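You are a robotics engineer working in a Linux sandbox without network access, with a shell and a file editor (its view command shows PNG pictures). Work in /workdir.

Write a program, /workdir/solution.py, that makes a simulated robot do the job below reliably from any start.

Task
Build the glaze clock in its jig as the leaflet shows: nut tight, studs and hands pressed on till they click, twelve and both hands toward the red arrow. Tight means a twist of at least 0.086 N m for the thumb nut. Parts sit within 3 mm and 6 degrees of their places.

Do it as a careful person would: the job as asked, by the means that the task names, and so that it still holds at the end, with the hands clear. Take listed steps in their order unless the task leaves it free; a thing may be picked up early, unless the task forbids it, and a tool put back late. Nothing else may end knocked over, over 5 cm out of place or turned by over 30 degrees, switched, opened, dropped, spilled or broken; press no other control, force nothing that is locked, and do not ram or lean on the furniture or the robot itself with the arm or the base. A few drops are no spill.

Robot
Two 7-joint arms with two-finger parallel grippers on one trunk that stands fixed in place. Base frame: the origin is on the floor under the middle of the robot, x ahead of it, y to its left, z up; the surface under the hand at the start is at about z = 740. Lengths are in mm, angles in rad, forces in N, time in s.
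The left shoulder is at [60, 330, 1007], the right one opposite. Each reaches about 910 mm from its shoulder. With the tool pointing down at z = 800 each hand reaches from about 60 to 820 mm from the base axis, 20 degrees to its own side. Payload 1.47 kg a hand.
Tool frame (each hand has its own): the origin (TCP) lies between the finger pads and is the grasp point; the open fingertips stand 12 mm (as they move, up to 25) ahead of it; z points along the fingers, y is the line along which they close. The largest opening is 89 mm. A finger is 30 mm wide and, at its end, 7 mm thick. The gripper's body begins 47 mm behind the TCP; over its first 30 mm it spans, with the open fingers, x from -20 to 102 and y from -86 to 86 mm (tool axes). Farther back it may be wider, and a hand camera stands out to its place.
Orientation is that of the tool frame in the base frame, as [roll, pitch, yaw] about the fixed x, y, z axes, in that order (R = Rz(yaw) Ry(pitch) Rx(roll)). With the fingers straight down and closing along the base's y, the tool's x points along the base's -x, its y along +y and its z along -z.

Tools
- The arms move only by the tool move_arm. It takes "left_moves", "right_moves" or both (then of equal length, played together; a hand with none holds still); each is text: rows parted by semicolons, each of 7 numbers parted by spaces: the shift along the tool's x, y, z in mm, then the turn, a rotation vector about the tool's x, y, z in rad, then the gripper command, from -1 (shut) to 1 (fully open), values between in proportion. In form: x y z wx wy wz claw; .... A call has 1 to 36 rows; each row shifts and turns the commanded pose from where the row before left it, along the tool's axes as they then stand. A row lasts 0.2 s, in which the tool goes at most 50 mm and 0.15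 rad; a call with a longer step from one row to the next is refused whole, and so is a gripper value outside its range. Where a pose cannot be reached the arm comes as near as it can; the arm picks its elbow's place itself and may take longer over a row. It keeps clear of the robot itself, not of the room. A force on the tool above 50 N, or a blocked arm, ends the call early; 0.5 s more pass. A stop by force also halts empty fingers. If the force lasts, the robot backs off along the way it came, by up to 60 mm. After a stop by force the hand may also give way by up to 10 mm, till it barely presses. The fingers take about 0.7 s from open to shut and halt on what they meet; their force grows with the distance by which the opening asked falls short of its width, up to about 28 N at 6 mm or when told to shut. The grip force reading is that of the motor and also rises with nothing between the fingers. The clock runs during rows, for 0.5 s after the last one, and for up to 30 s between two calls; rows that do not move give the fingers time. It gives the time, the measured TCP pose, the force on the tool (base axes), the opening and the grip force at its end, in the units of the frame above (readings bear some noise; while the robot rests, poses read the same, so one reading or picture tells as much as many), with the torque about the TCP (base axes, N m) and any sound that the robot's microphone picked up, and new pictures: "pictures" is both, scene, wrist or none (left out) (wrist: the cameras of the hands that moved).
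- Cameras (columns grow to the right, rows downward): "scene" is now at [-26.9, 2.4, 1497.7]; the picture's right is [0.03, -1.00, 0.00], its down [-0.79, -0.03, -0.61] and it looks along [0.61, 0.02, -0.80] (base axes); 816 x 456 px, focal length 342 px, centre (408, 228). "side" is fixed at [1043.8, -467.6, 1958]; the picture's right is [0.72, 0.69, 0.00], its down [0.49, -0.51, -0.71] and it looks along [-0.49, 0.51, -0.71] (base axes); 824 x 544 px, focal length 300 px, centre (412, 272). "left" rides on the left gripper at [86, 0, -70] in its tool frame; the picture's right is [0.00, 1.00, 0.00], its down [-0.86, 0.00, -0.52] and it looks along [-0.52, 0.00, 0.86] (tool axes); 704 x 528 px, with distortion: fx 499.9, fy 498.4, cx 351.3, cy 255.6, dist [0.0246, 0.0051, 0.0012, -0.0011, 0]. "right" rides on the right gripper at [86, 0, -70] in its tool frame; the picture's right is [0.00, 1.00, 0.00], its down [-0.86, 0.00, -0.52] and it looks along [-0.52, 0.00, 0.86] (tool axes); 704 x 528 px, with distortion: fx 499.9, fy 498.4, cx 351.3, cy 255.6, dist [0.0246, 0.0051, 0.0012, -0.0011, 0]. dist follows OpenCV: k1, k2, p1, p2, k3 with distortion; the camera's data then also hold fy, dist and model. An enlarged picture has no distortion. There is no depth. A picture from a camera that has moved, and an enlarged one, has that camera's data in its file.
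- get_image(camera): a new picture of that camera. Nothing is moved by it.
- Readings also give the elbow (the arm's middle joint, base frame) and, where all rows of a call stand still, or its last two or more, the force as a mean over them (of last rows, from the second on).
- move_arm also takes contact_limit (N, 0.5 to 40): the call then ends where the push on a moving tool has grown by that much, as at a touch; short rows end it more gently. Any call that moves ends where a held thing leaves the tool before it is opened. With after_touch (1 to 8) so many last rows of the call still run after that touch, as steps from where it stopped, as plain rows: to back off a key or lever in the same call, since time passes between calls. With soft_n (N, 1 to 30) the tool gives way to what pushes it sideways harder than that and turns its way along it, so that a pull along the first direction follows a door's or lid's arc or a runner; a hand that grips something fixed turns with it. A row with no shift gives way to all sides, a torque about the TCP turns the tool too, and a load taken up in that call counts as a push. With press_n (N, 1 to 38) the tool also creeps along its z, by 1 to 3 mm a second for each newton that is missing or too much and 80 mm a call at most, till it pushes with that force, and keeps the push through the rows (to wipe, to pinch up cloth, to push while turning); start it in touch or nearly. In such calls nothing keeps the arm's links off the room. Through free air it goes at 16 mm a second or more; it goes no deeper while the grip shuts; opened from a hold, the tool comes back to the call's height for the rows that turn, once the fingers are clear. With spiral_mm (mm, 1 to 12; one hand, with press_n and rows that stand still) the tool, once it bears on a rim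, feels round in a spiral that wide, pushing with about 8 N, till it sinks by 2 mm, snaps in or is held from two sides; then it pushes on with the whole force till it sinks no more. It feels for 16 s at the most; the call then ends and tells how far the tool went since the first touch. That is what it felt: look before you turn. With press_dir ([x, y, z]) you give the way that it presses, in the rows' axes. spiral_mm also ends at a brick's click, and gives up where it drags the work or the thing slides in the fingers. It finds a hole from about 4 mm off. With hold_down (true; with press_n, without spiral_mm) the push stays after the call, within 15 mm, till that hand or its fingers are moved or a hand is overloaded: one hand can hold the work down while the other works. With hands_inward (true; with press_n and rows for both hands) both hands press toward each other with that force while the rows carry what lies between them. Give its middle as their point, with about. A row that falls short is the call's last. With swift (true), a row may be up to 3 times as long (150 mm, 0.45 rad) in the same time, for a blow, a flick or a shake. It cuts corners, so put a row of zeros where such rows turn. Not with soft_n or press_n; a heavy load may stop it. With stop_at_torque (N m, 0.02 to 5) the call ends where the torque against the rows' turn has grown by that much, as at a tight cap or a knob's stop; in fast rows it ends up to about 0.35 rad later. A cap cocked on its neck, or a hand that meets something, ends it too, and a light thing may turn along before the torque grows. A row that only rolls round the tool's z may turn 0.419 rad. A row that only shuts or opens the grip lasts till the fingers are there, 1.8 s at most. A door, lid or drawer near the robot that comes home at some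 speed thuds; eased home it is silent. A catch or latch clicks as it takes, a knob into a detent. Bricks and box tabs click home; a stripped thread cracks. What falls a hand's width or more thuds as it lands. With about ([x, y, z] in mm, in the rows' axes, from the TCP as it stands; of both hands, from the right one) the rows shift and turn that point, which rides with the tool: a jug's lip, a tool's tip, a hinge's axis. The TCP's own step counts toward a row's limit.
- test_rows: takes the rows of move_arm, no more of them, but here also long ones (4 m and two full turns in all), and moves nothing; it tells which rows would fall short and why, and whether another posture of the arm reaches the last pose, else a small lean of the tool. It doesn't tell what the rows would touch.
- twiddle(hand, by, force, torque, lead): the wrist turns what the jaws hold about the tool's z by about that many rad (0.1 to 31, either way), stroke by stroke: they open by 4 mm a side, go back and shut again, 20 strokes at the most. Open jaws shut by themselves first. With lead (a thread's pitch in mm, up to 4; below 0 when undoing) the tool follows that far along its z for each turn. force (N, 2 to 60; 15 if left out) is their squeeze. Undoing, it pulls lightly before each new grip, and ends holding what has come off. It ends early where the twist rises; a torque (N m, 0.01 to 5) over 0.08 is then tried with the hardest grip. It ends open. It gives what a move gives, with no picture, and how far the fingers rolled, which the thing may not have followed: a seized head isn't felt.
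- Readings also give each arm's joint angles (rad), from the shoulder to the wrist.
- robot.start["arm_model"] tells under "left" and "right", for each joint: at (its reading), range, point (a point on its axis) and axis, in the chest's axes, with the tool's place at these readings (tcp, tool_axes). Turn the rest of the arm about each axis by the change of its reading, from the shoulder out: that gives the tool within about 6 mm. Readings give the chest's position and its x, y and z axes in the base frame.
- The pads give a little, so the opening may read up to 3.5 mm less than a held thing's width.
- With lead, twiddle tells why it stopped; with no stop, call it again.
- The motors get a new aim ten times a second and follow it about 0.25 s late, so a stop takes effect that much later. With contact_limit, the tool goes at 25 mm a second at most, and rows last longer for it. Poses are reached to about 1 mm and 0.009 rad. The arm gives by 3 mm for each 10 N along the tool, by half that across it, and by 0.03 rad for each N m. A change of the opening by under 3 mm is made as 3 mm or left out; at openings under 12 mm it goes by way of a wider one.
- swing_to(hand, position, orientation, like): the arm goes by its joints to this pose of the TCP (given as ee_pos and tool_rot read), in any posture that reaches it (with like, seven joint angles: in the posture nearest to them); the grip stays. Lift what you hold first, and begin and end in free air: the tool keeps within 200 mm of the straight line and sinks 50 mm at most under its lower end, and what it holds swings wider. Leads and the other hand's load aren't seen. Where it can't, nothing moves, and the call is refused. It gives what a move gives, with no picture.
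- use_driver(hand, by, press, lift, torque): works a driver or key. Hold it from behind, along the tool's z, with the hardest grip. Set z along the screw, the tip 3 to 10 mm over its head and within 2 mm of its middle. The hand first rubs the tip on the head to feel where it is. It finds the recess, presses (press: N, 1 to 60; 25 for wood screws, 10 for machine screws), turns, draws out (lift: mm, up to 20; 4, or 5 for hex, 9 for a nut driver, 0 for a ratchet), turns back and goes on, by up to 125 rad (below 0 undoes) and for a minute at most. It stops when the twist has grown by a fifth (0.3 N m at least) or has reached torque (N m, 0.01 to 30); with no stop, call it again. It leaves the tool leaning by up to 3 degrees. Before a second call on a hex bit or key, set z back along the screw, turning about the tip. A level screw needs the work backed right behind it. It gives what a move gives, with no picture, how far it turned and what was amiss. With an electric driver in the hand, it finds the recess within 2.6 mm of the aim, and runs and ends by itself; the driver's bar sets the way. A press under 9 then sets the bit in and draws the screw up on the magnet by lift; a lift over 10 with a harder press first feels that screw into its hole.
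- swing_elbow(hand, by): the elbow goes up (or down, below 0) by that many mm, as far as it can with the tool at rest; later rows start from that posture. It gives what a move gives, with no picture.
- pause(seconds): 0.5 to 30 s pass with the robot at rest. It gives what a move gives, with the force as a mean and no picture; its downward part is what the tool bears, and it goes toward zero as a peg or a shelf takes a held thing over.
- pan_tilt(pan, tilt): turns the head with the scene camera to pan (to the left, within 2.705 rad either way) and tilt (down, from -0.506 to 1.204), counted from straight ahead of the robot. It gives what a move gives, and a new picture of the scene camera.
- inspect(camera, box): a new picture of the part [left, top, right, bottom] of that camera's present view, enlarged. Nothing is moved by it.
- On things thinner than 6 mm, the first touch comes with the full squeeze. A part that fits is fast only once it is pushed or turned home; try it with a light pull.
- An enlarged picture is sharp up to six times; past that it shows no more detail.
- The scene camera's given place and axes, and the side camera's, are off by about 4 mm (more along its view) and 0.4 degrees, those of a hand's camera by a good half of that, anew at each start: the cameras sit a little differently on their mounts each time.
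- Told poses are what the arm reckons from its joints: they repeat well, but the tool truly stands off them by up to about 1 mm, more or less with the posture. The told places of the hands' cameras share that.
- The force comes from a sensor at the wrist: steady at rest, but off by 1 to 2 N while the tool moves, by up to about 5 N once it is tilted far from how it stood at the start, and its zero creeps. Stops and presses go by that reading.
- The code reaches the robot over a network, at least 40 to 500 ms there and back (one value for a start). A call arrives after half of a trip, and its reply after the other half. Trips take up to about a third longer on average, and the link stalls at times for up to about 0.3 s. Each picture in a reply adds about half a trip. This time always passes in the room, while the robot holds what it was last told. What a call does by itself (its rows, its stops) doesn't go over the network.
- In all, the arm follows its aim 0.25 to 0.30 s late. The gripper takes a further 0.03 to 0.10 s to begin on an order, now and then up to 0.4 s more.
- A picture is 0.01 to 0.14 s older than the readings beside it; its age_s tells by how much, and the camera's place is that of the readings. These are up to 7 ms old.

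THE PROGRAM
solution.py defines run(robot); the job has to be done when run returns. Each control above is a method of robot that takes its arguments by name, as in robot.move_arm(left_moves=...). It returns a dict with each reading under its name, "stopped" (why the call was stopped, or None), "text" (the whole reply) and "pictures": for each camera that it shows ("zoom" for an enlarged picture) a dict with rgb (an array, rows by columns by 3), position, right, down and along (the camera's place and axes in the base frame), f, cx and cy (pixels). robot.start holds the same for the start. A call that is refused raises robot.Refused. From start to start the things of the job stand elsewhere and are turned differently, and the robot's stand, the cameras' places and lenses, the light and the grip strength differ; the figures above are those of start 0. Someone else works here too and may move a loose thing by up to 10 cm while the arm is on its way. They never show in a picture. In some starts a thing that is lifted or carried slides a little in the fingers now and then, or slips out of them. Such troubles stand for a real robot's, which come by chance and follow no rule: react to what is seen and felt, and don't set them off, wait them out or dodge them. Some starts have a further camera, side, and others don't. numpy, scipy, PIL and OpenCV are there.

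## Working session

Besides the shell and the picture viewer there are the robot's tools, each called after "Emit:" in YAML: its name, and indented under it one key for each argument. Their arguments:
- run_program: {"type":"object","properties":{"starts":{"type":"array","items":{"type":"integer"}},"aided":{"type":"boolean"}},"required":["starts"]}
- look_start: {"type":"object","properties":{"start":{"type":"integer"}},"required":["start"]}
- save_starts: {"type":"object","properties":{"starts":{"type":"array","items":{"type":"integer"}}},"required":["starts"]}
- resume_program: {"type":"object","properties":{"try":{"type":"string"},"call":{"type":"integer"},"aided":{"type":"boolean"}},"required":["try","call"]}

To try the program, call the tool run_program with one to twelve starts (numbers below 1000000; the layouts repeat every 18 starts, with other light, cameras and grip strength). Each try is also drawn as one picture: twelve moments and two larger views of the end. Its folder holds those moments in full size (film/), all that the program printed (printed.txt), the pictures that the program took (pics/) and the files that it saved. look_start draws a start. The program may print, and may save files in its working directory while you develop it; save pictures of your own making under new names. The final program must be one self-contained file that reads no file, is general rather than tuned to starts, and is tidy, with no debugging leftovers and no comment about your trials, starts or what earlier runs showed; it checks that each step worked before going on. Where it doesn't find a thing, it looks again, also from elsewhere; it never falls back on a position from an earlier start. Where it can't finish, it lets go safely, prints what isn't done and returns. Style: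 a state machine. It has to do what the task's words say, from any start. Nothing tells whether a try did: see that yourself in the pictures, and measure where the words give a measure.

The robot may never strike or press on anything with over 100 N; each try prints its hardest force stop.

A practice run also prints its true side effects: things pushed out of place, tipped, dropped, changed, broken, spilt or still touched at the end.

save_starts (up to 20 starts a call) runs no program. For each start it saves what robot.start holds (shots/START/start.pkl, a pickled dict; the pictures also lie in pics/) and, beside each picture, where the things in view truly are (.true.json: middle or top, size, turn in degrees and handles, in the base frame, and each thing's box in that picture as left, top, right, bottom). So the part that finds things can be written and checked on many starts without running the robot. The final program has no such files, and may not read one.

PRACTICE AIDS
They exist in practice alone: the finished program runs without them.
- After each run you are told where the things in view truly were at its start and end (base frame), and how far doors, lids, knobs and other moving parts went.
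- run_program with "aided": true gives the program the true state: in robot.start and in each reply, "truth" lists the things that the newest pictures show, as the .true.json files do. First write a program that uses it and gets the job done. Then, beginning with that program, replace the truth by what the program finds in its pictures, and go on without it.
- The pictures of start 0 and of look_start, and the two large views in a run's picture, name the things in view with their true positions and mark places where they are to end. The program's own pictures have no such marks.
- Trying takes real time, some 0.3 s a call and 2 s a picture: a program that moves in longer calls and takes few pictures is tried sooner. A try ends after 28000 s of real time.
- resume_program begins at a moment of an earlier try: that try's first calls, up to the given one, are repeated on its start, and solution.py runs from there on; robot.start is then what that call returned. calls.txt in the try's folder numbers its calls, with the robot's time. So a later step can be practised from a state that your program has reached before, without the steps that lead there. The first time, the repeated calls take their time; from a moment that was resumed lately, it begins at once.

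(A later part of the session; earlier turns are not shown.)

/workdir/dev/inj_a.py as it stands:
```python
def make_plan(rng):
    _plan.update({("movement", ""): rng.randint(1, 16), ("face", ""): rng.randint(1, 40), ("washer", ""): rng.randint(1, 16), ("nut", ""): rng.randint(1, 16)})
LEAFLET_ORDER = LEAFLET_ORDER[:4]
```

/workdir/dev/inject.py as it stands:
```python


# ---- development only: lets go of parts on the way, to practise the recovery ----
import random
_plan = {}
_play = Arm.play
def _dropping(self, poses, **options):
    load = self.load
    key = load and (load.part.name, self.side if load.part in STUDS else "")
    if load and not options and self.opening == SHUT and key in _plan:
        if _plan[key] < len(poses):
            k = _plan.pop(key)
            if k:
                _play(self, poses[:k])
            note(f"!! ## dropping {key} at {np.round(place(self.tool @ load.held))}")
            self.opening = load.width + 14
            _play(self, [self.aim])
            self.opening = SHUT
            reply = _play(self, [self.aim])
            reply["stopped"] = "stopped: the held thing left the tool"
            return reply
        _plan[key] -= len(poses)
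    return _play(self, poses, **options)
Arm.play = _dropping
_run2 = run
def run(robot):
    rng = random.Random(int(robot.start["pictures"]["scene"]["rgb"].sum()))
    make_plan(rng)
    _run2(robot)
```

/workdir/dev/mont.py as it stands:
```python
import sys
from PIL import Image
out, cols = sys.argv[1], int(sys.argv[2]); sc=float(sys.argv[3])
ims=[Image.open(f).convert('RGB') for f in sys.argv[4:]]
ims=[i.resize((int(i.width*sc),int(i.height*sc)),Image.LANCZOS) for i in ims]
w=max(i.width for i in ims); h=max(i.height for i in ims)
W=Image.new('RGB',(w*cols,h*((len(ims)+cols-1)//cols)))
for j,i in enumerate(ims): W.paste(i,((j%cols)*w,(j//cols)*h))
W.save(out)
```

Emit:
run_program:
  starts: [36,37,38,40,41,42,43,44]

```text
start 36: the program ran to its end; ended at 430 s after 189 calls; force stops 0; side effects: none; picture: runs/013_start36/film.png
truly, at the start (base frame, mm): clock movement middle [555.0, 107.0, 765.0], turned -121.0 degrees; clock face middle [586.0, 340.0, 750.0], turned 55.0 degrees; brass washer middle [530.0, -213.0, 759.0], turned -95.0 degrees; thumb nut middle [526.0, -259.0, 762.0], turned -95.0 degrees; hour stud middle [678.0, 97.0, 748.0], turned -52.0 degrees; hour stud middle [735.0, -367.0, 748.0], turned -39.0 degrees; hour stud middle [738.0, -327.0, 748.0], turned -161.0 degrees; hour stud middle [684.0, -369.0, 748.0], turned -144.0 degrees; hour stud middle [468.0, 98.0, 748.0], turned -19.0 degrees; hour stud middle [570.0, -415.0, 748.0], turned 82.0 degrees; hour stud middle [648.0, -429.0, 748.0], turned -56.0 degrees; hour stud middle [546.0, -136.0, 748.0], turned -74.0 degrees; hour stud middle [493.0, -29.0, 748.0], turned 150.0 degrees; hour stud middle [405.0, -320.0, 748.0], turned 147.0 degrees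; hour stud middle [771.0, -129.0, 748.0], turned 87.0 degrees; hour stud middle [524.0, -107.0, 748.0], turned 59.0 degrees
truly, at the end (base frame, mm): clock movement middle [624.0, 0.0, 777.0], turned -88.0 degrees; clock face middle [615.0, -1.0, 778.0], turned -89.0 degrees; brass washer middle [615.0, 0.0, 775.0], turned -109.0 degrees; thumb nut middle [615.0, 0.0, 780.0], turned -142.0 degrees; hour stud middle [536.0, 129.0, 748.0], turned -131.0 degrees; hour stud middle [735.0, -367.0, 748.0], turned -39.0 degrees; hour stud middle [738.0, -327.0, 748.0], turned -161.0 degrees; hour stud middle [684.0, -369.0, 748.0], turned -144.0 degrees; hour stud middle [468.0, 98.0, 748.0], turned -19.0 degrees; hour stud middle [570.0, -415.0, 748.0], turned 82.0 degrees; hour stud middle [648.0, -429.0, 748.0], turned -56.0 degrees; hour stud middle [546.0, -136.0, 748.0], turned -74.0 degrees; hour stud middle [449.0, -27.0, 748.0], turned 167.0 degrees; hour stud middle [405.0, -320.0, 748.0], turned 147.0 degrees; hour stud middle [771.0, -129.0, 748.0], turned 87.0 degrees; hour stud middle [524.0, -107.0, 748.0], turned 59.0 degrees
The clock is built.

start 37: the program ran to its end; ended at 572 s after 274 calls; force stops 0; side effects: none; picture: runs/013_start37/film.png
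truly, at the start (base frame, mm): clock movement middle [508.0, 308.0, 765.0], turned -69.0 degrees; clock face middle [699.0, 441.0, 750.0], turned -73.0 degrees; brass washer middle [575.0, -73.0, 759.0], turned -92.0 degrees; thumb nut middle [573.0, -119.0, 762.0], turned -92.0 degrees; hour stud middle [592.0, -35.0, 748.0], turned -36.0 degrees; hour stud middle [811.0, -116.0, 748.0], turned 131.0 degrees; hour stud middle [721.0, -362.0, 748.0], turned -49.0 degrees; hour stud middle [640.0, -258.0, 748.0], turned 96.0 degrees; hour stud middle [675.0, 0.0, 748.0], turned 47.0 degrees; hour stud middle [522.0, -97.0, 748.0], turned -45.0 degrees; hour stud middle [692.0, -300.0, 748.0], turned 14.0 degrees; hour stud middle [792.0, 102.0, 748.0], turned 50.0 degrees; hour stud middle [512.0, 60.0, 748.0], turned -96.0 degrees; hour stud middle [759.0, -295.0, 748.0], turned -82.0 degrees; hour stud middle [623.0, 193.0, 751.0], turned -69.0 degrees; hour stud middle [814.0, 95.0, 748.0], turned -164.0 degrees
truly, at the end (base frame, mm): clock movement middle [674.0, 100.0, 777.0], turned -89.0 degrees; clock face middle [665.0, 99.0, 778.0], turned -91.0 degrees; brass washer middle [665.0, 100.0, 775.0], turned 156.0 degrees; thumb nut middle [665.0, 100.0, 780.0], turned -95.0 degrees; hour stud middle [592.0, -35.0, 748.0], turned -36.0 degrees; hour stud middle [811.0, -116.0, 748.0], turned 131.0 degrees; hour stud middle [721.0, -362.0, 748.0], turned -49.0 degrees; hour stud middle [640.0, -258.0, 748.0], turned 96.0 degrees; hour stud middle [498.0, -2.0, 748.0], turned 27.0 degrees; hour stud middle [522.0, -97.0, 748.0], turned -45.0 degrees; hour stud middle [692.0, -300.0, 748.0], turned 14.0 degrees; hour stud middle [502.0, 130.0, 748.0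], turned 50.0 degrees; hour stud middle [512.0, 60.0, 748.0], turned -96.0 degrees; hour stud middle [759.0, -295.0, 748.0], turned -82.0 degrees; hour stud middle [500.0, -155.0, 751.0], turned -166.0 degrees; hour hand middle [584.0, -166.0, 762.0], turned -92.0 degrees
The clock is built.

start 38: the program ran to its end; ended at 470 s after 284 calls; force stops 0; side effects: none; picture: runs/013_start38/film.png
truly, at the start (base frame, mm): clock movement middle [328.0, 127.0, 765.0], turned -12.0 degrees; clock face middle [506.0, 310.0, 750.0], turned 7.0 degrees; brass washer middle [353.0, -102.0, 759.0], turned -92.0 degrees; thumb nut middle [351.0, -148.0, 762.0], turned -92.0 degrees; hour stud middle [303.0, -156.0, 748.0], turned -15.0 degrees; hour stud middle [583.0, 50.0, 750.0], turned 22.0 degrees; hour stud middle [473.0, -37.0, 748.0], turned 60.0 degrees; hour stud middle [620.0, -294.0, 748.0], turned 94.0 degrees; hour stud middle [439.0, -71.0, 748.0], turned 27.0 degrees; hour stud middle [567.0, -234.0, 748.0], turned -124.0 degrees; hour stud middle [321.0, -38.0, 748.0], turned 4.0 degrees; hour stud middle [306.0, -183.0, 748.0], turned 39.0 degrees; hour stud middle [567.0, -78.0, 748.0], turned -141.0 degrees; hour stud middle [307.0, -371.0, 748.0], turned -86.0 degrees; hour stud middle [306.0, -80.0, 748.0], turned 91.0 degrees; hour stud middle [307.0, 34.0, 748.0], turned -110.0 degrees
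truly, at the end (base frame, mm): clock movement middle [475.0, 50.0, 777.0], turned -90.0 degrees; clock face middle [465.0, 50.0, 778.0], turned -90.0 degrees; brass washer middle [466.0, 50.0, 775.0], turned -31.0 degrees; thumb nut middle [358.0, -159.0, 762.0], turned -90.0 degrees; hour stud middle [303.0, -156.0, 748.0], turned -15.0 degrees; hour stud middle [423.0, 193.0, 748.0], turned -20.0 degrees; hour stud middle [296.0, 100.0, 748.0], turned 57.0 degrees; hour stud middle [620.0, -294.0, 748.0], turned 94.0 degrees; hour stud middle [352.0, 176.0, 748.0], turned 8.0 degrees; hour stud middle [567.0, -234.0, 748.0], turned -124.0 degrees; hour stud middle [321.0, -38.0, 748.0], turned 4.0 degrees; hour stud middle [306.0, -183.0, 748.0], turned 39.0 degrees; hour stud middle [567.0, -78.0, 748.0], turned -141.0 degrees; hour stud middle [307.0, -371.0, 748.0], turned -86.0 degrees; hour stud middle [306.0, -80.0, 748.0], turned 91.0 degrees; hour stud middle [307.0, 34.0, 748.0], turned -110.0 degrees
Not fitted: nut; the nut does not show from near.

start 40: the program ran to its end; ended at 474 s after 200 calls; force stops 0; side effects: none; picture: runs/013_start40/film.png
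truly, at the start (base frame, mm): clock movement middle [503.0, 33.0, 765.0], turned 4.0 degrees; clock face middle [591.0, 429.0, 750.0], turned -152.0 degrees; brass washer middle [561.0, -94.0, 759.0], turned -90.0 degrees; thumb nut middle [561.0, -140.0, 762.0], turned -90.0 degrees; hour stud middle [445.0, -109.0, 748.0], turned -112.0 degrees; hour stud middle [672.0, -340.0, 748.0], turned 45.0 degrees; hour stud middle [606.0, -278.0, 748.0], turned 110.0 degrees; hour stud middle [794.0, 45.0, 748.0], turned -123.0 degrees; hour stud middle [494.0, -59.0, 748.0], turned -63.0 degrees; hour stud middle [664.0, -87.0, 750.0], turned 163.0 degrees; hour stud middle [625.0, -3.0, 748.0], turned 58.0 degrees; hour stud middle [768.0, -54.0, 748.0], turned -152.0 degrees; hour stud middle [602.0, 227.0, 748.0], turned 162.0 degrees; hour stud middle [785.0, -172.0, 748.0], turned -155.0 degrees; hour stud middle [818.0, -217.0, 748.0], turned 91.0 degrees; hour stud middle [708.0, -2.0, 748.0], turned 11.0 degrees
truly, at the end (base frame, mm): clock movement middle [674.0, 99.0, 777.0], turned -89.0 degrees; clock face middle [665.0, 99.0, 778.0], turned -91.0 degrees; brass washer middle [665.0, 99.0, 775.0], turned -90.0 degrees; thumb nut middle [665.0, 99.0, 780.0], turned -175.0 degrees; hour stud middle [445.0, -109.0, 748.0], turned -112.0 degrees; hour stud middle [672.0, -340.0, 748.0], turned 45.0 degrees; hour stud middle [606.0, -278.0, 748.0], turned 110.0 degrees; hour stud middle [494.0, -59.0, 748.0], turned -63.0 degrees; hour stud middle [664.0, -87.0, 750.0], turned 163.0 degrees; hour stud middle [503.0, 6.0, 748.0], turned 58.0 degrees; hour stud middle [768.0, -54.0, 748.0], turned -152.0 degrees; hour stud middle [602.0, 227.0, 748.0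], turned 162.0 degrees; hour stud middle [785.0, -172.0, 748.0], turned -155.0 degrees; hour stud middle [818.0, -217.0, 748.0], turned 91.0 degrees; hour stud middle [500.0, 83.0, 748.0], turned 31.0 degrees; hour hand middle [574.0, -187.0, 762.0], turned -90.0 degrees
The clock is built.

start 41: the program ran to its end; ended at 332 s after 216 calls; force stops 0; side effects: none; picture: runs/013_start41/film.png
truly, at the start (base frame, mm): clock movement middle [450.0, -47.0, 765.0], turned -120.0 degrees; clock face middle [613.0, 150.0, 750.0], turned -175.0 degrees; brass washer middle [525.0, -226.0, 759.0], turned -90.0 degrees; thumb nut middle [525.0, -272.0, 762.0], turned -90.0 degrees; hour stud middle [622.0, -454.0, 748.0], turned -109.0 degrees; hour stud middle [606.0, -281.0, 748.0], turned 82.0 degrees; hour stud middle [447.0, -99.0, 748.0], turned 64.0 degrees; hour stud middle [459.0, -319.0, 748.0], turned -26.0 degrees; hour stud middle [737.0, -66.0, 748.0], turned 175.0 degrees; hour stud middle [551.0, -418.0, 748.0], turned 97.0 degrees; hour stud middle [614.0, -149.0, 748.0], turned 154.0 degrees; hour stud middle [467.0, -204.0, 748.0], turned 31.0 degrees; hour stud middle [437.0, 40.0, 748.0], turned 162.0 degrees; hour stud middle [450.0, -232.0, 748.0], turned 99.0 degrees; hour stud middle [725.0, -178.0, 748.0], turned -158.0 degrees; hour stud middle [454.0, -263.0, 748.0], turned -23.0 degrees
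truly, at the end (base frame, mm): clock movement middle [623.0, -50.0, 777.0], turned -90.0 degrees; clock face middle [614.0, -49.0, 778.0], turned -89.0 degrees; brass washer middle [579.0, -119.0, 786.0], turned -58.0 degrees; thumb nut middle [525.0, -272.0, 762.0], turned -90.0 degrees; hour stud middle [622.0, -454.0, 748.0], turned -109.0 degrees; hour stud middle [606.0, -281.0, 748.0], turned 82.0 degrees; hour stud middle [447.0, -99.0, 748.0], turned 64.0 degrees; hour stud middle [459.0, -319.0, 748.0], turned -26.0 degrees; hour stud middle [475.0, 92.0, 748.0], turned 156.0 degrees; hour stud middle [551.0, -418.0, 748.0], turned 97.0 degrees; hour stud middle [448.0, -25.0, 748.0], turned 171.0 degrees; hour stud middle [467.0, -204.0, 748.0], turned 31.0 degrees; hour stud middle [437.0, 40.0, 748.0], turned 162.0 degrees; hour stud middle [450.0, -232.0, 748.0], turned 99.0 degrees; hour stud middle [725.0, -178.0, 748.0], turned -158.0 degrees; hour stud middle [454.0, -263.0, 748.0], turned -23.0 degrees
Not fitted: washer, nut; the fingers met something beside the washer.

start 42: the program ran to its end; ended at 484 s after 233 calls; force stops 0; side effects: none; picture: runs/013_start42/film.png
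truly, at the start (base frame, mm): clock movement middle [301.0, 191.0, 765.0], turned 142.0 degrees; clock face middle [453.0, 262.0, 750.0], turned -178.0 degrees; brass washer middle [389.0, -135.0, 759.0], turned -88.0 degrees; thumb nut middle [390.0, -181.0, 762.0], turned -88.0 degrees; hour stud middle [282.0, 53.0, 748.0], turned 162.0 degrees; hour stud middle [246.0, -99.0, 748.0], turned 82.0 degrees; hour stud middle [344.0, -199.0, 748.0], turned -45.0 degrees; hour stud middle [624.0, 43.0, 748.0], turned -53.0 degrees; hour stud middle [358.0, -125.0, 748.0], turned 46.0 degrees; hour stud middle [305.0, -25.0, 748.0], turned 41.0 degrees; hour stud middle [560.0, -396.0, 748.0], turned 14.0 degrees; hour stud middle [533.0, -333.0, 748.0], turned -90.0 degrees; hour stud middle [328.0, 67.0, 749.0], turned 163.0 degrees; hour stud middle [441.0, -371.0, 748.0], turned -167.0 degrees; hour stud middle [572.0, -43.0, 748.0], turned -67.0 degrees; hour stud middle [403.0, -82.0, 748.0], turned -31.0 degrees
truly, at the end (base frame, mm): clock movement middle [474.0, 50.0, 777.0], turned -89.0 degrees; clock face middle [465.0, 50.0, 778.0], turned -90.0 degrees; brass washer middle [466.0, 50.0, 775.0], turned 137.0 degrees; thumb nut middle [465.0, 50.0, 780.0], turned -80.0 degrees; hour stud middle [282.0, 53.0, 748.0], turned 162.0 degrees; hour stud middle [246.0, -99.0, 748.0], turned 82.0 degrees; hour stud middle [344.0, -199.0, 748.0], turned -45.0 degrees; hour stud middle [624.0, 43.0, 748.0], turned -53.0 degrees; hour stud middle [357.0, -125.0, 748.0], turned 50.0 degrees; hour stud middle [305.0, -25.0, 748.0], turned 41.0 degrees; hour stud middle [560.0, -396.0, 748.0], turned 14.0 degrees; hour stud middle [533.0, -333.0, 748.0],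 turned -90.0 degrees; hour stud middle [328.0, 67.0, 749.0], turned 163.0 degrees; hour stud middle [441.0, -371.0, 748.0], turned -167.0 degrees; hour stud middle [572.0, -43.0, 748.0], turned -67.0 degrees; hour stud middle [403.0, -82.0, 748.0], turned -31.0 degrees
The clock is built.

start 43: the program ran to its end; ended at 802 s after 357 calls; force stops 0; side effects: none; picture: runs/013_start43/film.png
truly, at the start (base frame, mm): clock movement middle [419.0, 205.0, 765.0], turned -30.0 degrees; clock face middle [569.0, 314.0, 750.0], turned -2.0 degrees; brass washer middle [398.0, -156.0, 759.0], turned -90.0 degrees; thumb nut middle [398.0, -202.0, 762.0], turned -90.0 degrees; hour stud middle [366.0, 9.0, 748.0], turned 10.0 degrees; hour stud middle [592.0, -35.0, 750.0], turned 97.0 degrees; hour stud middle [353.0, -320.0, 748.0], turned 20.0 degrees; hour stud middle [462.0, -55.0, 748.0], turned -137.0 degrees; hour stud middle [383.0, 119.0, 748.0], turned 171.0 degrees; hour stud middle [348.0, -93.0, 748.0], turned -71.0 degrees; hour stud middle [646.0, -364.0, 748.0], turned -36.0 degrees; hour stud middle [649.0, -59.0, 748.0], turned -6.0 degrees; hour stud middle [311.0, 143.0, 748.0], turned 97.0 degrees; hour stud middle [349.0, -216.0, 748.0], turned 41.0 degrees; hour stud middle [421.0, -35.0, 749.0], turned -115.0 degrees; hour stud middle [410.0, -120.0, 748.0], turned 140.0 degrees
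truly, at the end (base frame, mm): clock movement middle [523.0, 50.0, 777.0], turned -90.0 degrees; clock face middle [515.0, 50.0, 778.0], turned -91.0 degrees; brass washer middle [514.0, 50.0, 775.0], turned 91.0 degrees; thumb nut middle [514.0, 49.0, 780.0], turned 98.0 degrees; hour stud middle [459.0, 195.0, 748.0], turned -115.0 degrees; hour stud middle [353.0, -320.0, 748.0], turned 20.0 degrees; hour stud middle [464.0, -82.0, 748.0], turned -137.0 degrees; hour stud middle [383.0, 119.0, 748.0], turned 171.0 degrees; hour stud middle [348.0, -93.0, 748.0], turned -71.0 degrees; hour stud middle [646.0, -364.0, 748.0], turned -36.0 degrees; hour stud middle [649.0, -59.0, 748.0], turned -6.0 degrees; hour stud middle [349.0, -216.0, 748.0], turned 41.0 degrees; hour stud middle [392.0, 195.0, 748.0], turned -142.0 degrees; hour stud middle [410.0, -120.0, 748.0], turned 140.0 degrees; hour hand middle [412.0, -248.0, 762.0], turned -90.0 degrees; minute hand middle [420.0, -294.0, 764.0], turned -90.0 degrees
Not fitted: nut; the right arm fell short of its goal.

start 44: the program ran to its end; ended at 157 s after 103 calls; force stops 0; side effects: none; picture: runs/013_start44/film.png
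truly, at the start (base frame, mm): clock movement middle [498.0, 242.0, 765.0], turned -23.0 degrees; clock face middle [668.0, 399.0, 750.0], turned -155.0 degrees; brass washer middle [541.0, -61.0, 759.0], turned -88.0 degrees; thumb nut middle [543.0, -107.0, 762.0], turned -88.0 degrees; hour stud middle [585.0, -21.0, 748.0], turned 146.0 degrees; hour stud middle [496.0, -46.0, 748.0], turned -2.0 degrees; hour stud middle [447.0, -122.0, 748.0], turned 89.0 degrees; hour stud middle [521.0, -352.0, 748.0], turned 133.0 degrees; hour stud middle [508.0, 38.0, 748.0], turned 8.0 degrees; hour stud middle [796.0, 107.0, 748.0], turned 146.0 degrees; hour stud middle [783.0, -127.0, 748.0], turned -107.0 degrees; hour stud middle [717.0, -327.0, 748.0], turned -35.0 degrees; hour stud middle [624.0, -140.0, 750.0], turned 157.0 degrees; hour stud middle [811.0, -276.0, 748.0], turned 143.0 degrees; hour stud middle [777.0, -250.0, 748.0], turned -45.0 degrees; hour stud middle [617.0, -62.0, 748.0], turned 111.0 degrees
truly, at the end (base frame, mm): clock movement middle [544.0, 107.0, 766.0], turned -43.0 degrees; clock face middle [668.0, 399.0, 750.0], turned -155.0 degrees; brass washer middle [541.0, -61.0, 759.0], turned -88.0 degrees; thumb nut middle [543.0, -107.0, 762.0], turned -88.0 degrees; hour stud middle [585.0, -21.0, 748.0], turned 146.0 degrees; hour stud middle [496.0, -46.0, 748.0], turned -2.0 degrees; hour stud middle [447.0, -122.0, 748.0], turned 89.0 degrees; hour stud middle [521.0, -352.0, 748.0], turned 133.0 degrees; hour stud middle [783.0, -127.0, 748.0], turned -107.0 degrees; hour stud middle [717.0, -327.0, 748.0], turned -35.0 degrees; hour stud middle [624.0, -140.0, 750.0], turned 157.0 degrees; hour stud middle [811.0,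 -276.0, 748.0], turned 143.0 degrees; hour stud middle [777.0, -250.0, 748.0], turned -45.0 degrees; hour stud middle [617.0, -62.0, 748.0], turned 111.0 degrees; hour hand middle [558.0, -152.0, 762.0], turned -88.0 degrees; minute hand middle [568.0, -198.0, 764.0], turned -88.0 degrees
Not fitted: movement, face, washer, nut; the movement is no longer where it was.
```

```bash
cd /workdir; python dev/sum.py 013 40 | grep -v "the held thing left\|SEARCH" | cut -c1-150
```

```text
013_start36 t=429.5 shifts=2 rubs=0 faceyaw=[0.001]..[0.005] hands=['[0.005, -0.081, -0.081]']
  L66 t34.8 SET_ON movement: ## dropping ('movement', '') at [615.   2. 809.]
  L167 t129.3 SET_ON face: ## dropping ('face', '') at [605. 270. 878.]
  L228 t184.6 SET_ON washer: ## dropping ('washer', '') at [614.  -1. 814.]
  L283 t221.4 SET_ON nut: ## dropping ('nut', '') at [ 533. -240.  796.]
013_start37 t=571.8 shifts=3 rubs=0 faceyaw=[-0.004]..[-0.02] hands=['[-0.02, -0.042, -0.042]']
  L64 t35.4 SET_ON movement: ## dropping ('movement', '') at [631. 143. 809.]
  L186 t162.6 SET_ON face: ## dropping ('face', '') at [700. 441. 850.]
  L248 t227.1 SET_ON washer: ## dropping ('washer', '') at [657.  81. 814.]
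  L269 t240.8 TAKE_FITTING washer: the fingers missed the washer
  L287 t252.5 TAKE_FITTING washer: the fingers missed the washer
  L305 t266.4 TAKE_FITTING washer: the fingers missed the washer
  L328 t286.1 TAKE_FITTING washer: the fingers missed the washer
  L346 t299.9 TAKE_FITTING washer: the fingers missed the washer
  L364 t314.9 TAKE_FITTING washer: the fingers missed the washer
  L423 t367.1 SET_ON nut: ## dropping ('nut', '') at [589. -84. 798.]
013_start38 t=470.3 shifts=3 rubs=1 faceyaw=[-0.005]..[-0.005] hands=[]
  L67 t40.0 SET_ON movement: ## dropping ('movement', '') at [340. 111. 810.]
  L185 t187.2 SET_ON face: ## dropping ('face', '') at [533. 250. 793.]
  L244 t246.5 SET_ON washer: ## dropping ('washer', '') at [364. -86. 815.]
  L266 t260.3 TAKE_FITTING washer: the fingers met something beside the washer
  L286 t273.8 TAKE_FITTING washer: the fingers missed the washer
  L305 t286.7 TAKE_FITTING washer: the fingers met something beside the washer
  L328 t308.1 TAKE_FITTING washer: the fingers missed the washer
  L349 t327.4 TAKE_FITTING washer: the fingers missed the washer
  L368 t340.1 TAKE_FITTING washer: the fingers met something beside the washer
  L423 t387.4 LOCATE nut: the nut does not show from near
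  L436 t394.6 LOCATE nut: the nut does not show from near
  L457 t405.1 TAKE_FITTING nut: the nut is no longer where it was
  L470 t413.1 LOCATE nut: the nut does not show from near
  L491 t424.7 TAKE_FITTING nut: the nut is no longer where it was
  L506 t433.1 TAKE_FITTING nut: the nut is no longer where it was
  L521 t441.4 TAKE_FITTING nut: the nut is no longer where it was
  L536 t449.6 TAKE_FITTING nut: the nut is no longer where it was
  L549 t457.9 LOCATE nut: the nut does not show from near
  L564 t466.2 LOCATE nut: the nut does not show from near
013_start40 t=473.6 shifts=2 rubs=0 faceyaw=[0.001]..[-0.023] hands=['[-0.023, -0.006, -0.006]']
  L69 t39.5 SET_ON movement: ## dropping ('movement', '') at [518.  31. 810.]
  L168 t142.7 SET_ON face: ## dropping ('face', '') at [596. 401. 878.]
  L227 t211.1 SET_ON washer: ## dropping ('washer', '') at [657.  80. 815.]
  L247 t224.7 TAKE_FITTING washer: the fingers missed the washer
  L302 t273.2 SET_ON nut: ## dropping ('nut', '') at [644.  47. 810.]
013_start41 t=332.2 shifts=2 rubs=0 faceyaw=[]..[] hands=[]
  L70 t30.0 SET_ON movement: ## dropping ('movement', '') at [595. -48. 810.]
  L165 t121.2 SET_ON face: ## dropping ('face', '') at [613. 149. 764.]
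  L222 t180.8 SET_ON washer: ## dropping ('washer', '') at [ 578. -120.  815.]
  L256 t212.4 TAKE_FITTING washer: the fingers missed the washer
  L273 t227.0 TAKE_FITTING washer: the fingers missed the washer
  L290 t241.5 TAKE_FITTING washer: the fingers missed the washer
  L307 t256.0 TAKE_FITTING washer: the fingers missed the washer
  L324 t270.5 TAKE_FITTING washer: the fingers missed the washer
  L341 t285.1 TAKE_FITTING washer: the fingers missed the washer
  L360 t300.0 TAKE_FITTING washer: the fingers missed the washer
  L377 t314.3 TAKE_FITTING washer: the fingers missed the washer
  L393 t326.7 TAKE_FITTING washer: the fingers met something beside the washer
013_start42 t=484.4 shifts=0 rubs=5 faceyaw=[-0.004]..[0.002] hands=['[0.002, 0.031, 0.031]']
  L61 t33.9 SET_ON movement: ## dropping ('movement', '') at [426.  87. 810.]
  L118 t76.6 SET_ON face: ## dropping ('face', '') at [453. 262. 869.]
  L174 t126.2 SET_ON washer: ## dropping ('washer', '') at [ 389. -135.  796.]
  L196 t139.7 TAKE_FITTING washer: the fingers missed the washer
  L216 t156.8 TAKE_FITTING washer: the fingers missed the washer
  L236 t173.7 TAKE_FITTING washer: the fingers missed the washer
  L259 t194.0 TAKE_FITTING washer: the fingers missed the washer
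  L283 t218.6 TAKE_FITTING washer: the fingers missed the washer
  L306 t240.6 TAKE_FITTING washer: the fingers missed the washer
  L380 t288.7 SET_ON nut: ## dropping ('nut', '') at [459.  32. 812.]
013_start43 t=802.3 shifts=3 rubs=7 faceyaw=[-0.01]..[-0.01] hands=[]
  L66 t33.0 SET_ON movement: ## dropping ('movement', '') at [414. 198. 775.]
  L102 t61.6 CHECK_MOVEMENT movement: the movement does not sit in its place
  L231 t197.6 SET_ON face: ## dropping ('face', '') at [559. 260. 877.]
  L287 t248.9 SET_ON washer: ## dropping ('washer', '') at [506.  34. 816.]
  L313 t270.5 TAKE_FITTING washer: the fingers missed the washer
  L331 t287.6 TAKE_FITTING washer: the fingers missed the washer
  L351 t306.1 TAKE_FITTING washer: the fingers missed the washer
  L370 t319.4 TAKE_FITTING washer: the fingers missed the washer
  L439 t365.5 SET_ON nut: ## dropping ('nut', '') at [475. -39. 807.]
  L503 t731.2 TIGHTEN_NUT nut: the nut does not come tight
  L515 t740.4 CHECK_PART nut: the right arm fell short of its goal
  L525 t747.3 RECOVER nut: the right arm fell short of its goal
  L535 t754.2 RECOVER nut: the right arm fell short of its goal
  L544 t760.2 RECOVER nut: the right arm fell short of its goal
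  L553 t766.2 RECOVER nut: the right arm fell short of its goal
  L562 t772.2 RECOVER nut: the right arm fell short of its goal
  L571 t778.2 RECOVER nut: the right arm fell short of its goal
  L580 t784.3 RECOVER nut: the right arm fell short of its goal
  L589 t790.3 RECOVER nut: the right arm fell short of its goal
  L598 t796.3 RECOVER nut: the right arm fell short of its goal
  L607 t802.3 RECOVER nut: the right arm fell short of its goal
013_start44 t=157.1 shifts=0 rubs=0 faceyaw=[]..[] hands=[]
  L66 t36.6 SET_ON movement: ## dropping ('movement', '') at [603. 148. 810.]
  L82 t46.3 TAKE_LARGE_PART movement: the movement is no longer where it was
  L100 t59.1 TAKE_LARGE_PART movement: the fingers missed the movement
  L118 t71.6 TAKE_LARGE_PART movement: the fingers missed the movement
  L136 t84.5 TAKE_LARGE_PART movement: the fingers missed the movement
  L150 t92.6 TAKE_LARGE_PART movement: the movement is no longer where it was
  L168 t104.9 TAKE_LARGE_PART movement: the fingers missed the movement
  L186 t119.1 TAKE_LARGE_PART movement: the fingers missed the movement
  L204 t133.9 TAKE_LARGE_PART movement: the fingers missed the movement
  L223 t152.1 TAKE_LARGE_PART movement: the movement is no longer where it was
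```

```bash
cd /workdir && cat dev/nv.py; ls runs/013_start44/*.jpg | head -14; ls runs/013_start38/*nut*.jpg | head -8;  ls runs/013_start43/*nut*.jpg; ls runs/013_start41/*washer*.jpg | head; sed -n 252,270p runs/013_start37/log.txt | cut -c1-190
```

```text
"""Loads the views saved by note()."""
import sys, glob, pickle; sys.path.insert(0, '/workdir/dev')
import lib; from lib import *
lib.note = lambda *a, **k: None
def nview(path):
    d = pickle.load(open(glob.glob(path if path.endswith('.pkl') else path + '*.pkl')[0], 'rb'))
    rgb = cv2.imdecode(d['png'], 1)
    v = View(dict(rgb=rgb, f=d['focal'][0], fy=d['focal'][1], cx=d['centre'][0], cy=d['centre'][1], dist=d['lens']), d['camera'], d['gain'])
    v.clear = cv2.imdecode(d['clear'], 0)
    return v, d['frame']
def crop(view, frame, outline, half=70, zoom=4, centre=None):
    c = view.project(place(frame) if centre is None else centre); x0, y0 = (c - half).astype(int)
    M = np.float32([[zoom, 0, -x0 * zoom + (zoom - 1) / 2], [0, zoom, -y0 * zoom + (zoom - 1) / 2]])
    im = cv2.warpAffine(view.rgb, M, (2 * half * zoom, 2 * half * zoom), flags=cv2.INTER_CUBIC)
    if outline is not None:
        pts = outline(apply(inverse(frame), place(view.camera)))[0]
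        px = view.project(apply(frame, pts))
        for p, ok in zip((px - (x0, y0)) * zoom, view.shows(px)):
            cv2.circle(im, (int(p[0]), int(p[1])), 1, (255, 0, 255) if ok else (0, 255, 255), -1)
    return im
def sheet(ims, cols, path='/tmp/m.png'):
    while len(ims) % cols: ims.append(np.zeros_like(ims[0]))
    cv2.imwrite(path, np.vstack([np.hstack(ims[i:i + cols]) for i in range(0, len(ims), cols)])[..., ::-1])
runs/013_start44/n001_board.jpg
runs/013_start44/n002_board.jpg
runs/013_start44/n003_board.jpg
runs/013_start44/n004_located_movement.jpg
runs/013_start44/n005_take_movement.jpg
runs/013_start44/n006_located_movement.jpg
runs/013_start44/n007_take_movement.jpg
runs/013_start44/n008_located_movement.jpg
runs/013_start44/n009_take_movement.jpg
runs/013_start44/n010_located_movement.jpg
runs/013_start44/n011_take_movement.jpg
runs/013_start44/n012_located_movement.jpg
runs/013_start44/n013_take_movement.jpg
runs/013_start44/n014_located_movement.jpg
runs/013_start38/n041_not_seen_nut.jpg
runs/013_start38/n042_search_nut.jpg
runs/013_start38/n043_not_seen_nut.jpg
runs/013_start38/n044_not_seen_nut.jpg
runs/013_start38/n045_search_nut.jpg
runs/013_start38/n046_not_seen_nut.jpg
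runs/013_start38/n047_not_seen_nut.jpg
runs/013_start38/n048_search_nut.jpg
runs/013_start43/n042_located_nut.jpg
runs/013_start43/n043_take_nut.jpg
runs/013_start43/n044_located_nut.jpg
runs/013_start43/n045_take_nut.jpg
runs/013_start43/n046_held_nut.jpg
runs/013_start41/n020_located_washer.jpg
runs/013_start41/n021_take_washer.jpg
runs/013_start41/n022_not_seen_washer.jpg
runs/013_start41/n023_search_washer.jpg
runs/013_start41/n024_search_washer.jpg
runs/013_start41/n025_search_washer.jpg
runs/013_start41/n026_located_washer.jpg
runs/013_start41/n027_take_washer.jpg
runs/013_start41/n028_located_washer.jpg
runs/013_start41/n029_take_washer.jpg
== RECOVER washer
   230.2 l move1  p[657.1, 81.9, 878.0] w0.0 F[-0.1, -0.9, 0.4] q[0.5, -0.4, 1.2] e55 
== NEXT_PART washer
== LOCATE washer
   232.2 l move3  p[621.7, 95.8, 853.6] w88.9 F[-0.1, -0.4, 0.1] q[0.5, -0.5, 0.5] e59 
n025_located_washer at [644.7  56.6 773.9]
      saw red stud [592.  -40.5 748. ] axis [ 0.35  0.94 -0.03] merit 0.86 score 1.56
      saw white stud [511.   59.4 746.3] axis [0.79 0.07 0.61] merit 0.93 score 1.23
== TAKE_FITTING washer
      grip for washer cost 0.0 -> 7.9 room 0.8 left slide 0.0 width 24.0 gap 10.0 lean 0.00 roll 0.00
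   235.3 l move3  p[645.0, 57.3, 829.4] w62.0 F[0.1, 0.1, -0.1] q[0.5, -0.4, 1.1] e60 
n026_take_washer share 0.95/60 at [644.7  56.8 773.9]
      moved by [-0.01  0.17  0.  ]
   236.7 l move1  p[644.9, 57.3, 829.4] w34.1 F[0.2, -0.1, 0.2] q[0.5, -0.4, 1.1] e60 
   237.6 l move1  p[644.8, 56.5, 819.4] w34.1 F[0.2, 0.2, 0.3] q[0.5, -0.4, 1.1] e59 
   239.6 l move7 {'contact_limit': 5.0} p[644.8, 56.4, 799.0] w34.1 F[-0.1, -0.1, 0.2] q[0.5, -0.4, 1.0] e60 
   240.8 l move1  p[645.1, 56.6, 800.1] w0.0 F[0.5, 0.3, 3.1] q[0.5, -0.4, 1.0] e60 
!! the fingers missed the washer
== RECOVER washer
```

```bash
cd /workdir && python dev/mont.py /tmp/m.png 4 0.6 runs/013_start44/n00[679]*.jpg runs/013_start38/n041*.jpg runs/013_start38/n043*.jpg runs/013_start43/n04[46]*.jpg runs/013_start41/n026*.jpg; sed -n 470,530p runs/013_start43/log.txt | cut -c1-230
```

```text
      seat miss [ 0.44 -0.06  9.58]
      seat miss [ 0.44 -0.06  9.58]
   386.7 r move3 {'press_n': 5} p[516.3, 49.8, 811.8] w19.4 F[-1.5, -3.4, 6.2] q[0.4, -0.3, 0.8] e48 
      seat miss [0.84 0.44 9.58]
      seat miss [0.84 0.44 9.58]
   388.0 r move3 {'press_n': 5} p[515.8, 50.0, 811.9] w19.4 F[1.4, -1.3, 3.6] q[0.4, -0.3, 0.8] e48 
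      seat miss [0.34 0.64 9.68]
      seat miss [0.34 0.64 9.68]
   389.2 r move3 {'press_n': 5} p[513.7, 49.6, 810.9] w19.4 F[1.3, -1.0, 3.1] q[0.4, -0.3, 0.8] e48 
      seat miss [-1.76  0.24  8.68]
      seat miss [-1.76  0.24  8.68]
   390.5 r move3 {'press_n': 5} p[513.2, 48.9, 805.0] w19.4 F[0.3, -0.4, 0.1] q[0.4, -0.3, 0.8] e49 
      seat miss [-2.26 -0.46  2.78]
      seat miss [-2.26 -0.46  2.78]
   391.7 r move3 {'press_n': 4} p[513.4, 48.3, 801.7] w19.4 F[0.9, 0.5, 3.0] q[0.4, -0.3, 0.8] e49 
   393.6 r move1  p[513.3, 48.2, 801.6] w31.0 F[0.3, -0.5, 0.0] q[0.4, -0.3, 0.8] e49 
   394.7 r move1  p[513.0, 47.9, 845.2] w31.0 F[1.0, -0.7, 0.5] q[0.4, -0.3, 0.9] e45 
== TIGHTEN_NUT nut
   395.6 r move1  p[516.7, 51.9, 838.9] w31.0 F[0.5, -0.4, 0.3] q[0.4, -0.3, 0.9] e45 
   398.6 r move12 {'contact_limit': 5.0} p[516.2, 52.1, 804.2] w31.0 F[0.6, -0.5, 0.1] q[0.4, -0.3, 0.9] e48 
   438.4 r twid {'by': 12.566370614359172, 'force': 15, 'torque': 0.13, 'lead': 1.0} p[514.8, 49.1, 803.9] w29.5 F[0.0, -0.6, 0.3] q[-0.3, 0.2, 0.9] e40 fingers rolled: 12.566 | strokes: 5
   439.4 r move2 {'contact_limit': 5.0} p[516.5, 51.3, 804.9] w29.5 F[0.2, -0.8, 0.5] q[-0.3, 0.2, 0.9] e40 
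   487.1 r twid {'by': 12.566370614359172, 'force': 15, 'torque': 0.13, 'lead': 1.0} p[514.1, 49.1, 805.0] w29.5 F[-0.1, -0.8, 0.4] q[-0.3, 0.3, 0.8] e44 fingers rolled: 12.566 | strokes: 5
   488.2 r move2 {'contact_limit': 5.0} p[516.3, 51.7, 804.9] w29.5 F[0.3, -0.9, 0.5] q[-0.3, 0.3, 0.9] e44 
   535.7 r twid {'by': 12.566370614359172, 'force': 15, 'torque': 0.13, 'lead': 1.0} p[516.2, 49.5, 805.4] w29.9 F[0.1, -0.8, 0.2] q[-0.4, 0.3, 0.8] e45 fingers rolled: 12.566 | strokes: 5
   536.6 r move1 {'contact_limit': 5.0} p[515.9, 51.8, 805.4] w29.5 F[0.0, -0.9, 0.1] q[-0.4, 0.3, 0.9] e45 
   585.1 r twid {'by': 12.566370614359172, 'force': 15, 'torque': 0.13, 'lead': 1.0} p[515.7, 49.1, 806.9] w29.9 F[0.1, -0.8, 0.2] q[-0.4, 0.3, 0.8] e47 fingers rolled: 12.566 | strokes: 5
   586.1 r move2 {'contact_limit': 5.0} p[517.0, 52.1, 804.5] w29.5 F[0.3, -0.8, 0.5] q[-0.4, 0.3, 0.8] e47 
   633.2 r twid {'by': 12.566370614359172, 'force': 15, 'torque': 0.13, 'lead': 1.0} p[514.1, 49.9, 806.2] w31.0 F[0.6, -0.7, 0.1] q[-0.4, 0.3, 0.8] e47 fingers rolled: 12.566 | strokes: 5
   634.3 r move2 {'contact_limit': 5.0} p[516.4, 51.1, 804.7] w31.0 F[0.1, -0.5, 0.4] q[-0.4, 0.3, 0.8] e47 
   682.1 r twid {'by': 12.566370614359172, 'force': 15, 'torque': 0.13, 'lead': 1.0} p[514.3, 48.7, 806.7] w29.5 F[-0.2, -0.8, 0.7] q[-0.4, 0.3, 0.8] e47 fingers rolled: 12.566 | strokes: 5
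   683.2 r move2 {'contact_limit': 5.0} p[516.1, 52.1, 804.7] w29.5 F[0.1, -0.7, 0.2] q[-0.4, 0.3, 0.8] e47 
   731.2 r twid {'by': 12.566370614359172, 'force': 15, 'torque': 0.13, 'lead': 1.0} p[513.9, 49.0, 806.0] w29.5 F[0.2, -0.9, 0.7] q[-0.4, 0.3, 0.8] e48 fingers rolled: 12.566 | strokes: 5
!! the nut does not come tight
== RECOVER nut
   732.0 r move1  p[514.3, 49.0, 845.8] w29.5 F[0.0, -0.6, 0.2] q[-0.4, 0.2, 0.9] e45 
== NEXT_PART nut
== CHECK_PART nut
   734.5 r move23  p[515.6, 47.8, 847.6] w49.7 F[0.0, -0.3, 0.6] q[-1.8, 1.5, 1.8] e199 right hand out of reach, approached as far as the arm can: row 5 (row 5: joint 7 at its end (1 is at the shoulder); short by 1.0 mm and 0.105 
   736.1 r move1  p[514.2, 49.5, 847.6] w49.7 F[0.3, -0.8, 0.6] q[-1.8, 1.5, 1.8] e199 
   737.0 r move19  p[514.3, 49.5, 847.7] w49.7 F[0.3, -0.8, 0.6] q[-1.8, 1.5, 1.8] e199 right hand out of reach, approached as far as the arm can: row 1 (row 1: joint 7 at its end (1 is at the shoulder); short by 0.0 mm and 0.14 r
   737.9 r move1  p[514.3, 49.5, 847.6] w49.7 F[0.5, -0.5, 0.6] q[-1.8, 1.5, 1.8] e199 
   738.7 r move19  p[514.3, 49.4, 847.7] w49.7 F[0.3, -0.7, 0.5] q[-1.8, 1.5, 1.8] e199 right hand out of reach, approached as far as the arm can: row 1 (row 1: joint 7 at its end (1 is at the shoulder); short by 0.0 mm and 0.14 r
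   739.6 r move1  p[514.3, 49.5, 847.7] w49.7 F[0.3, -0.7, 0.6] q[-1.8, 1.5, 1.8] e199 
   740.4 r move19  p[514.3, 49.5, 847.6] w49.7 F[0.1, -0.8, 0.5] q[-1.8, 1.5, 1.8] e199 right hand out of reach, approached as far as the arm can: row 1 (row 1: joint 7 at its end (1 is at the shoulder); short by 0.0 mm and 0.14 r
!! the right arm fell short of its goal
== RECOVER nut
   741.3 r move1  p[513.7, 49.5, 877.2] w49.7 F[0.3, -0.7, 0.4] q[-1.9, 1.6, 1.9] e192 right hand out of reach, approached as far as the arm can: row 1 (row 1: joint 7 at its end (1 is at the shoulder); short by 10.0 mm and 0.0 ra
   742.1 r move26  p[513.9, 49.6, 877.4] w49.7 F[0.3, -0.6, 0.4] q[-1.9, 1.6, 1.9] e192 right hand out of reach, approached as far as the arm can: row 1 (row 1: joint 7 at its end (1 is at the shoulder); short by 20.0 mm and 0.14 
   743.0 r move1  p[513.9, 49.5, 877.3] w49.7 F[0.2, -0.7, 0.4] q[-1.9, 1.6, 1.9] e192 
   743.9 r move27  p[513.9, 49.5, 877.3] w49.7 F[0.2, -0.9, 0.4] q[-1.9, 1.6, 1.9] e192 right hand out of reach, approached as far as the arm can: row 1 (row 1: joint 7 at its end (1 is at the shoulder); short by 19.0 mm and 0.14 
   744.7 r move1  p[513.9, 49.5, 877.3] w49.7 F[0.3, -0.7, 0.3] q[-1.9, 1.6, 1.9] e192 
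   745.6 r move27  p[513.9, 49.5, 877.3] w49.7 F[0.3, -0.7, 0.5] q[-1.9, 1.6, 1.9] e192 right hand out of reach, approached as far as the arm can: row 1 (row 1: joint 7 at its end (1 is at the shoulder); short by 19.0 mm and 0.14 
   746.4 r move1  p[513.9, 49.5, 877.3] w49.7 F[0.2, -0.9, 0.4] q[-1.9, 1.6, 1.9] e192 
   747.3 r move27  p[513.9, 49.5, 877.3] w49.7 F[0.3, -0.7, 0.3] q[-1.9, 1.6, 1.9] e192 right hand out of reach, approached as far as the arm can: row 1 (row 1: joint 7 at its end (1 is at the shoulder); short by 19.0 mm and 0.14 
!! the right arm fell short of its goal
== RECOVER nut
   748.1 r move1  p[513.8, 49.1, 899.7] w49.7 F[0.0, -0.7, 0.9] q[-1.9, 1.6, 1.9] e188 right hand out of reach, approached as far as the arm can: row 1 (row 1: joint 7 at its end (1 is at the shoulder); short by 19.0 mm and 0.0 ra
   749.0 r move26  p[514.1, 49.4, 898.8] w49.7 F[0.3, -0.5, 0.5] q[-1.9, 1.6, 1.9] e187 right hand out of reach, approached as far as the arm can: row 1 (row 1: joint 7 at its end (1 is at the shoulder); short by 20.0 mm and 0.14 
   749.9 r move1  p[514.1, 49.4, 898.8] w49.7 F[0.2, -0.4, 0.7] q[-1.9, 1.6, 1.9] e187 
   750.7 r move26  p[514.1, 49.4, 898.8] w49.7 F[0.4, -0.5, 0.8] q[-1.9, 1.6, 1.9] e187 right hand out of reach, approached as far as the arm can: row 1 (row 1: joint 7 at its end (1 is at the shoulder); short by 20.0 mm and 0.14 
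```

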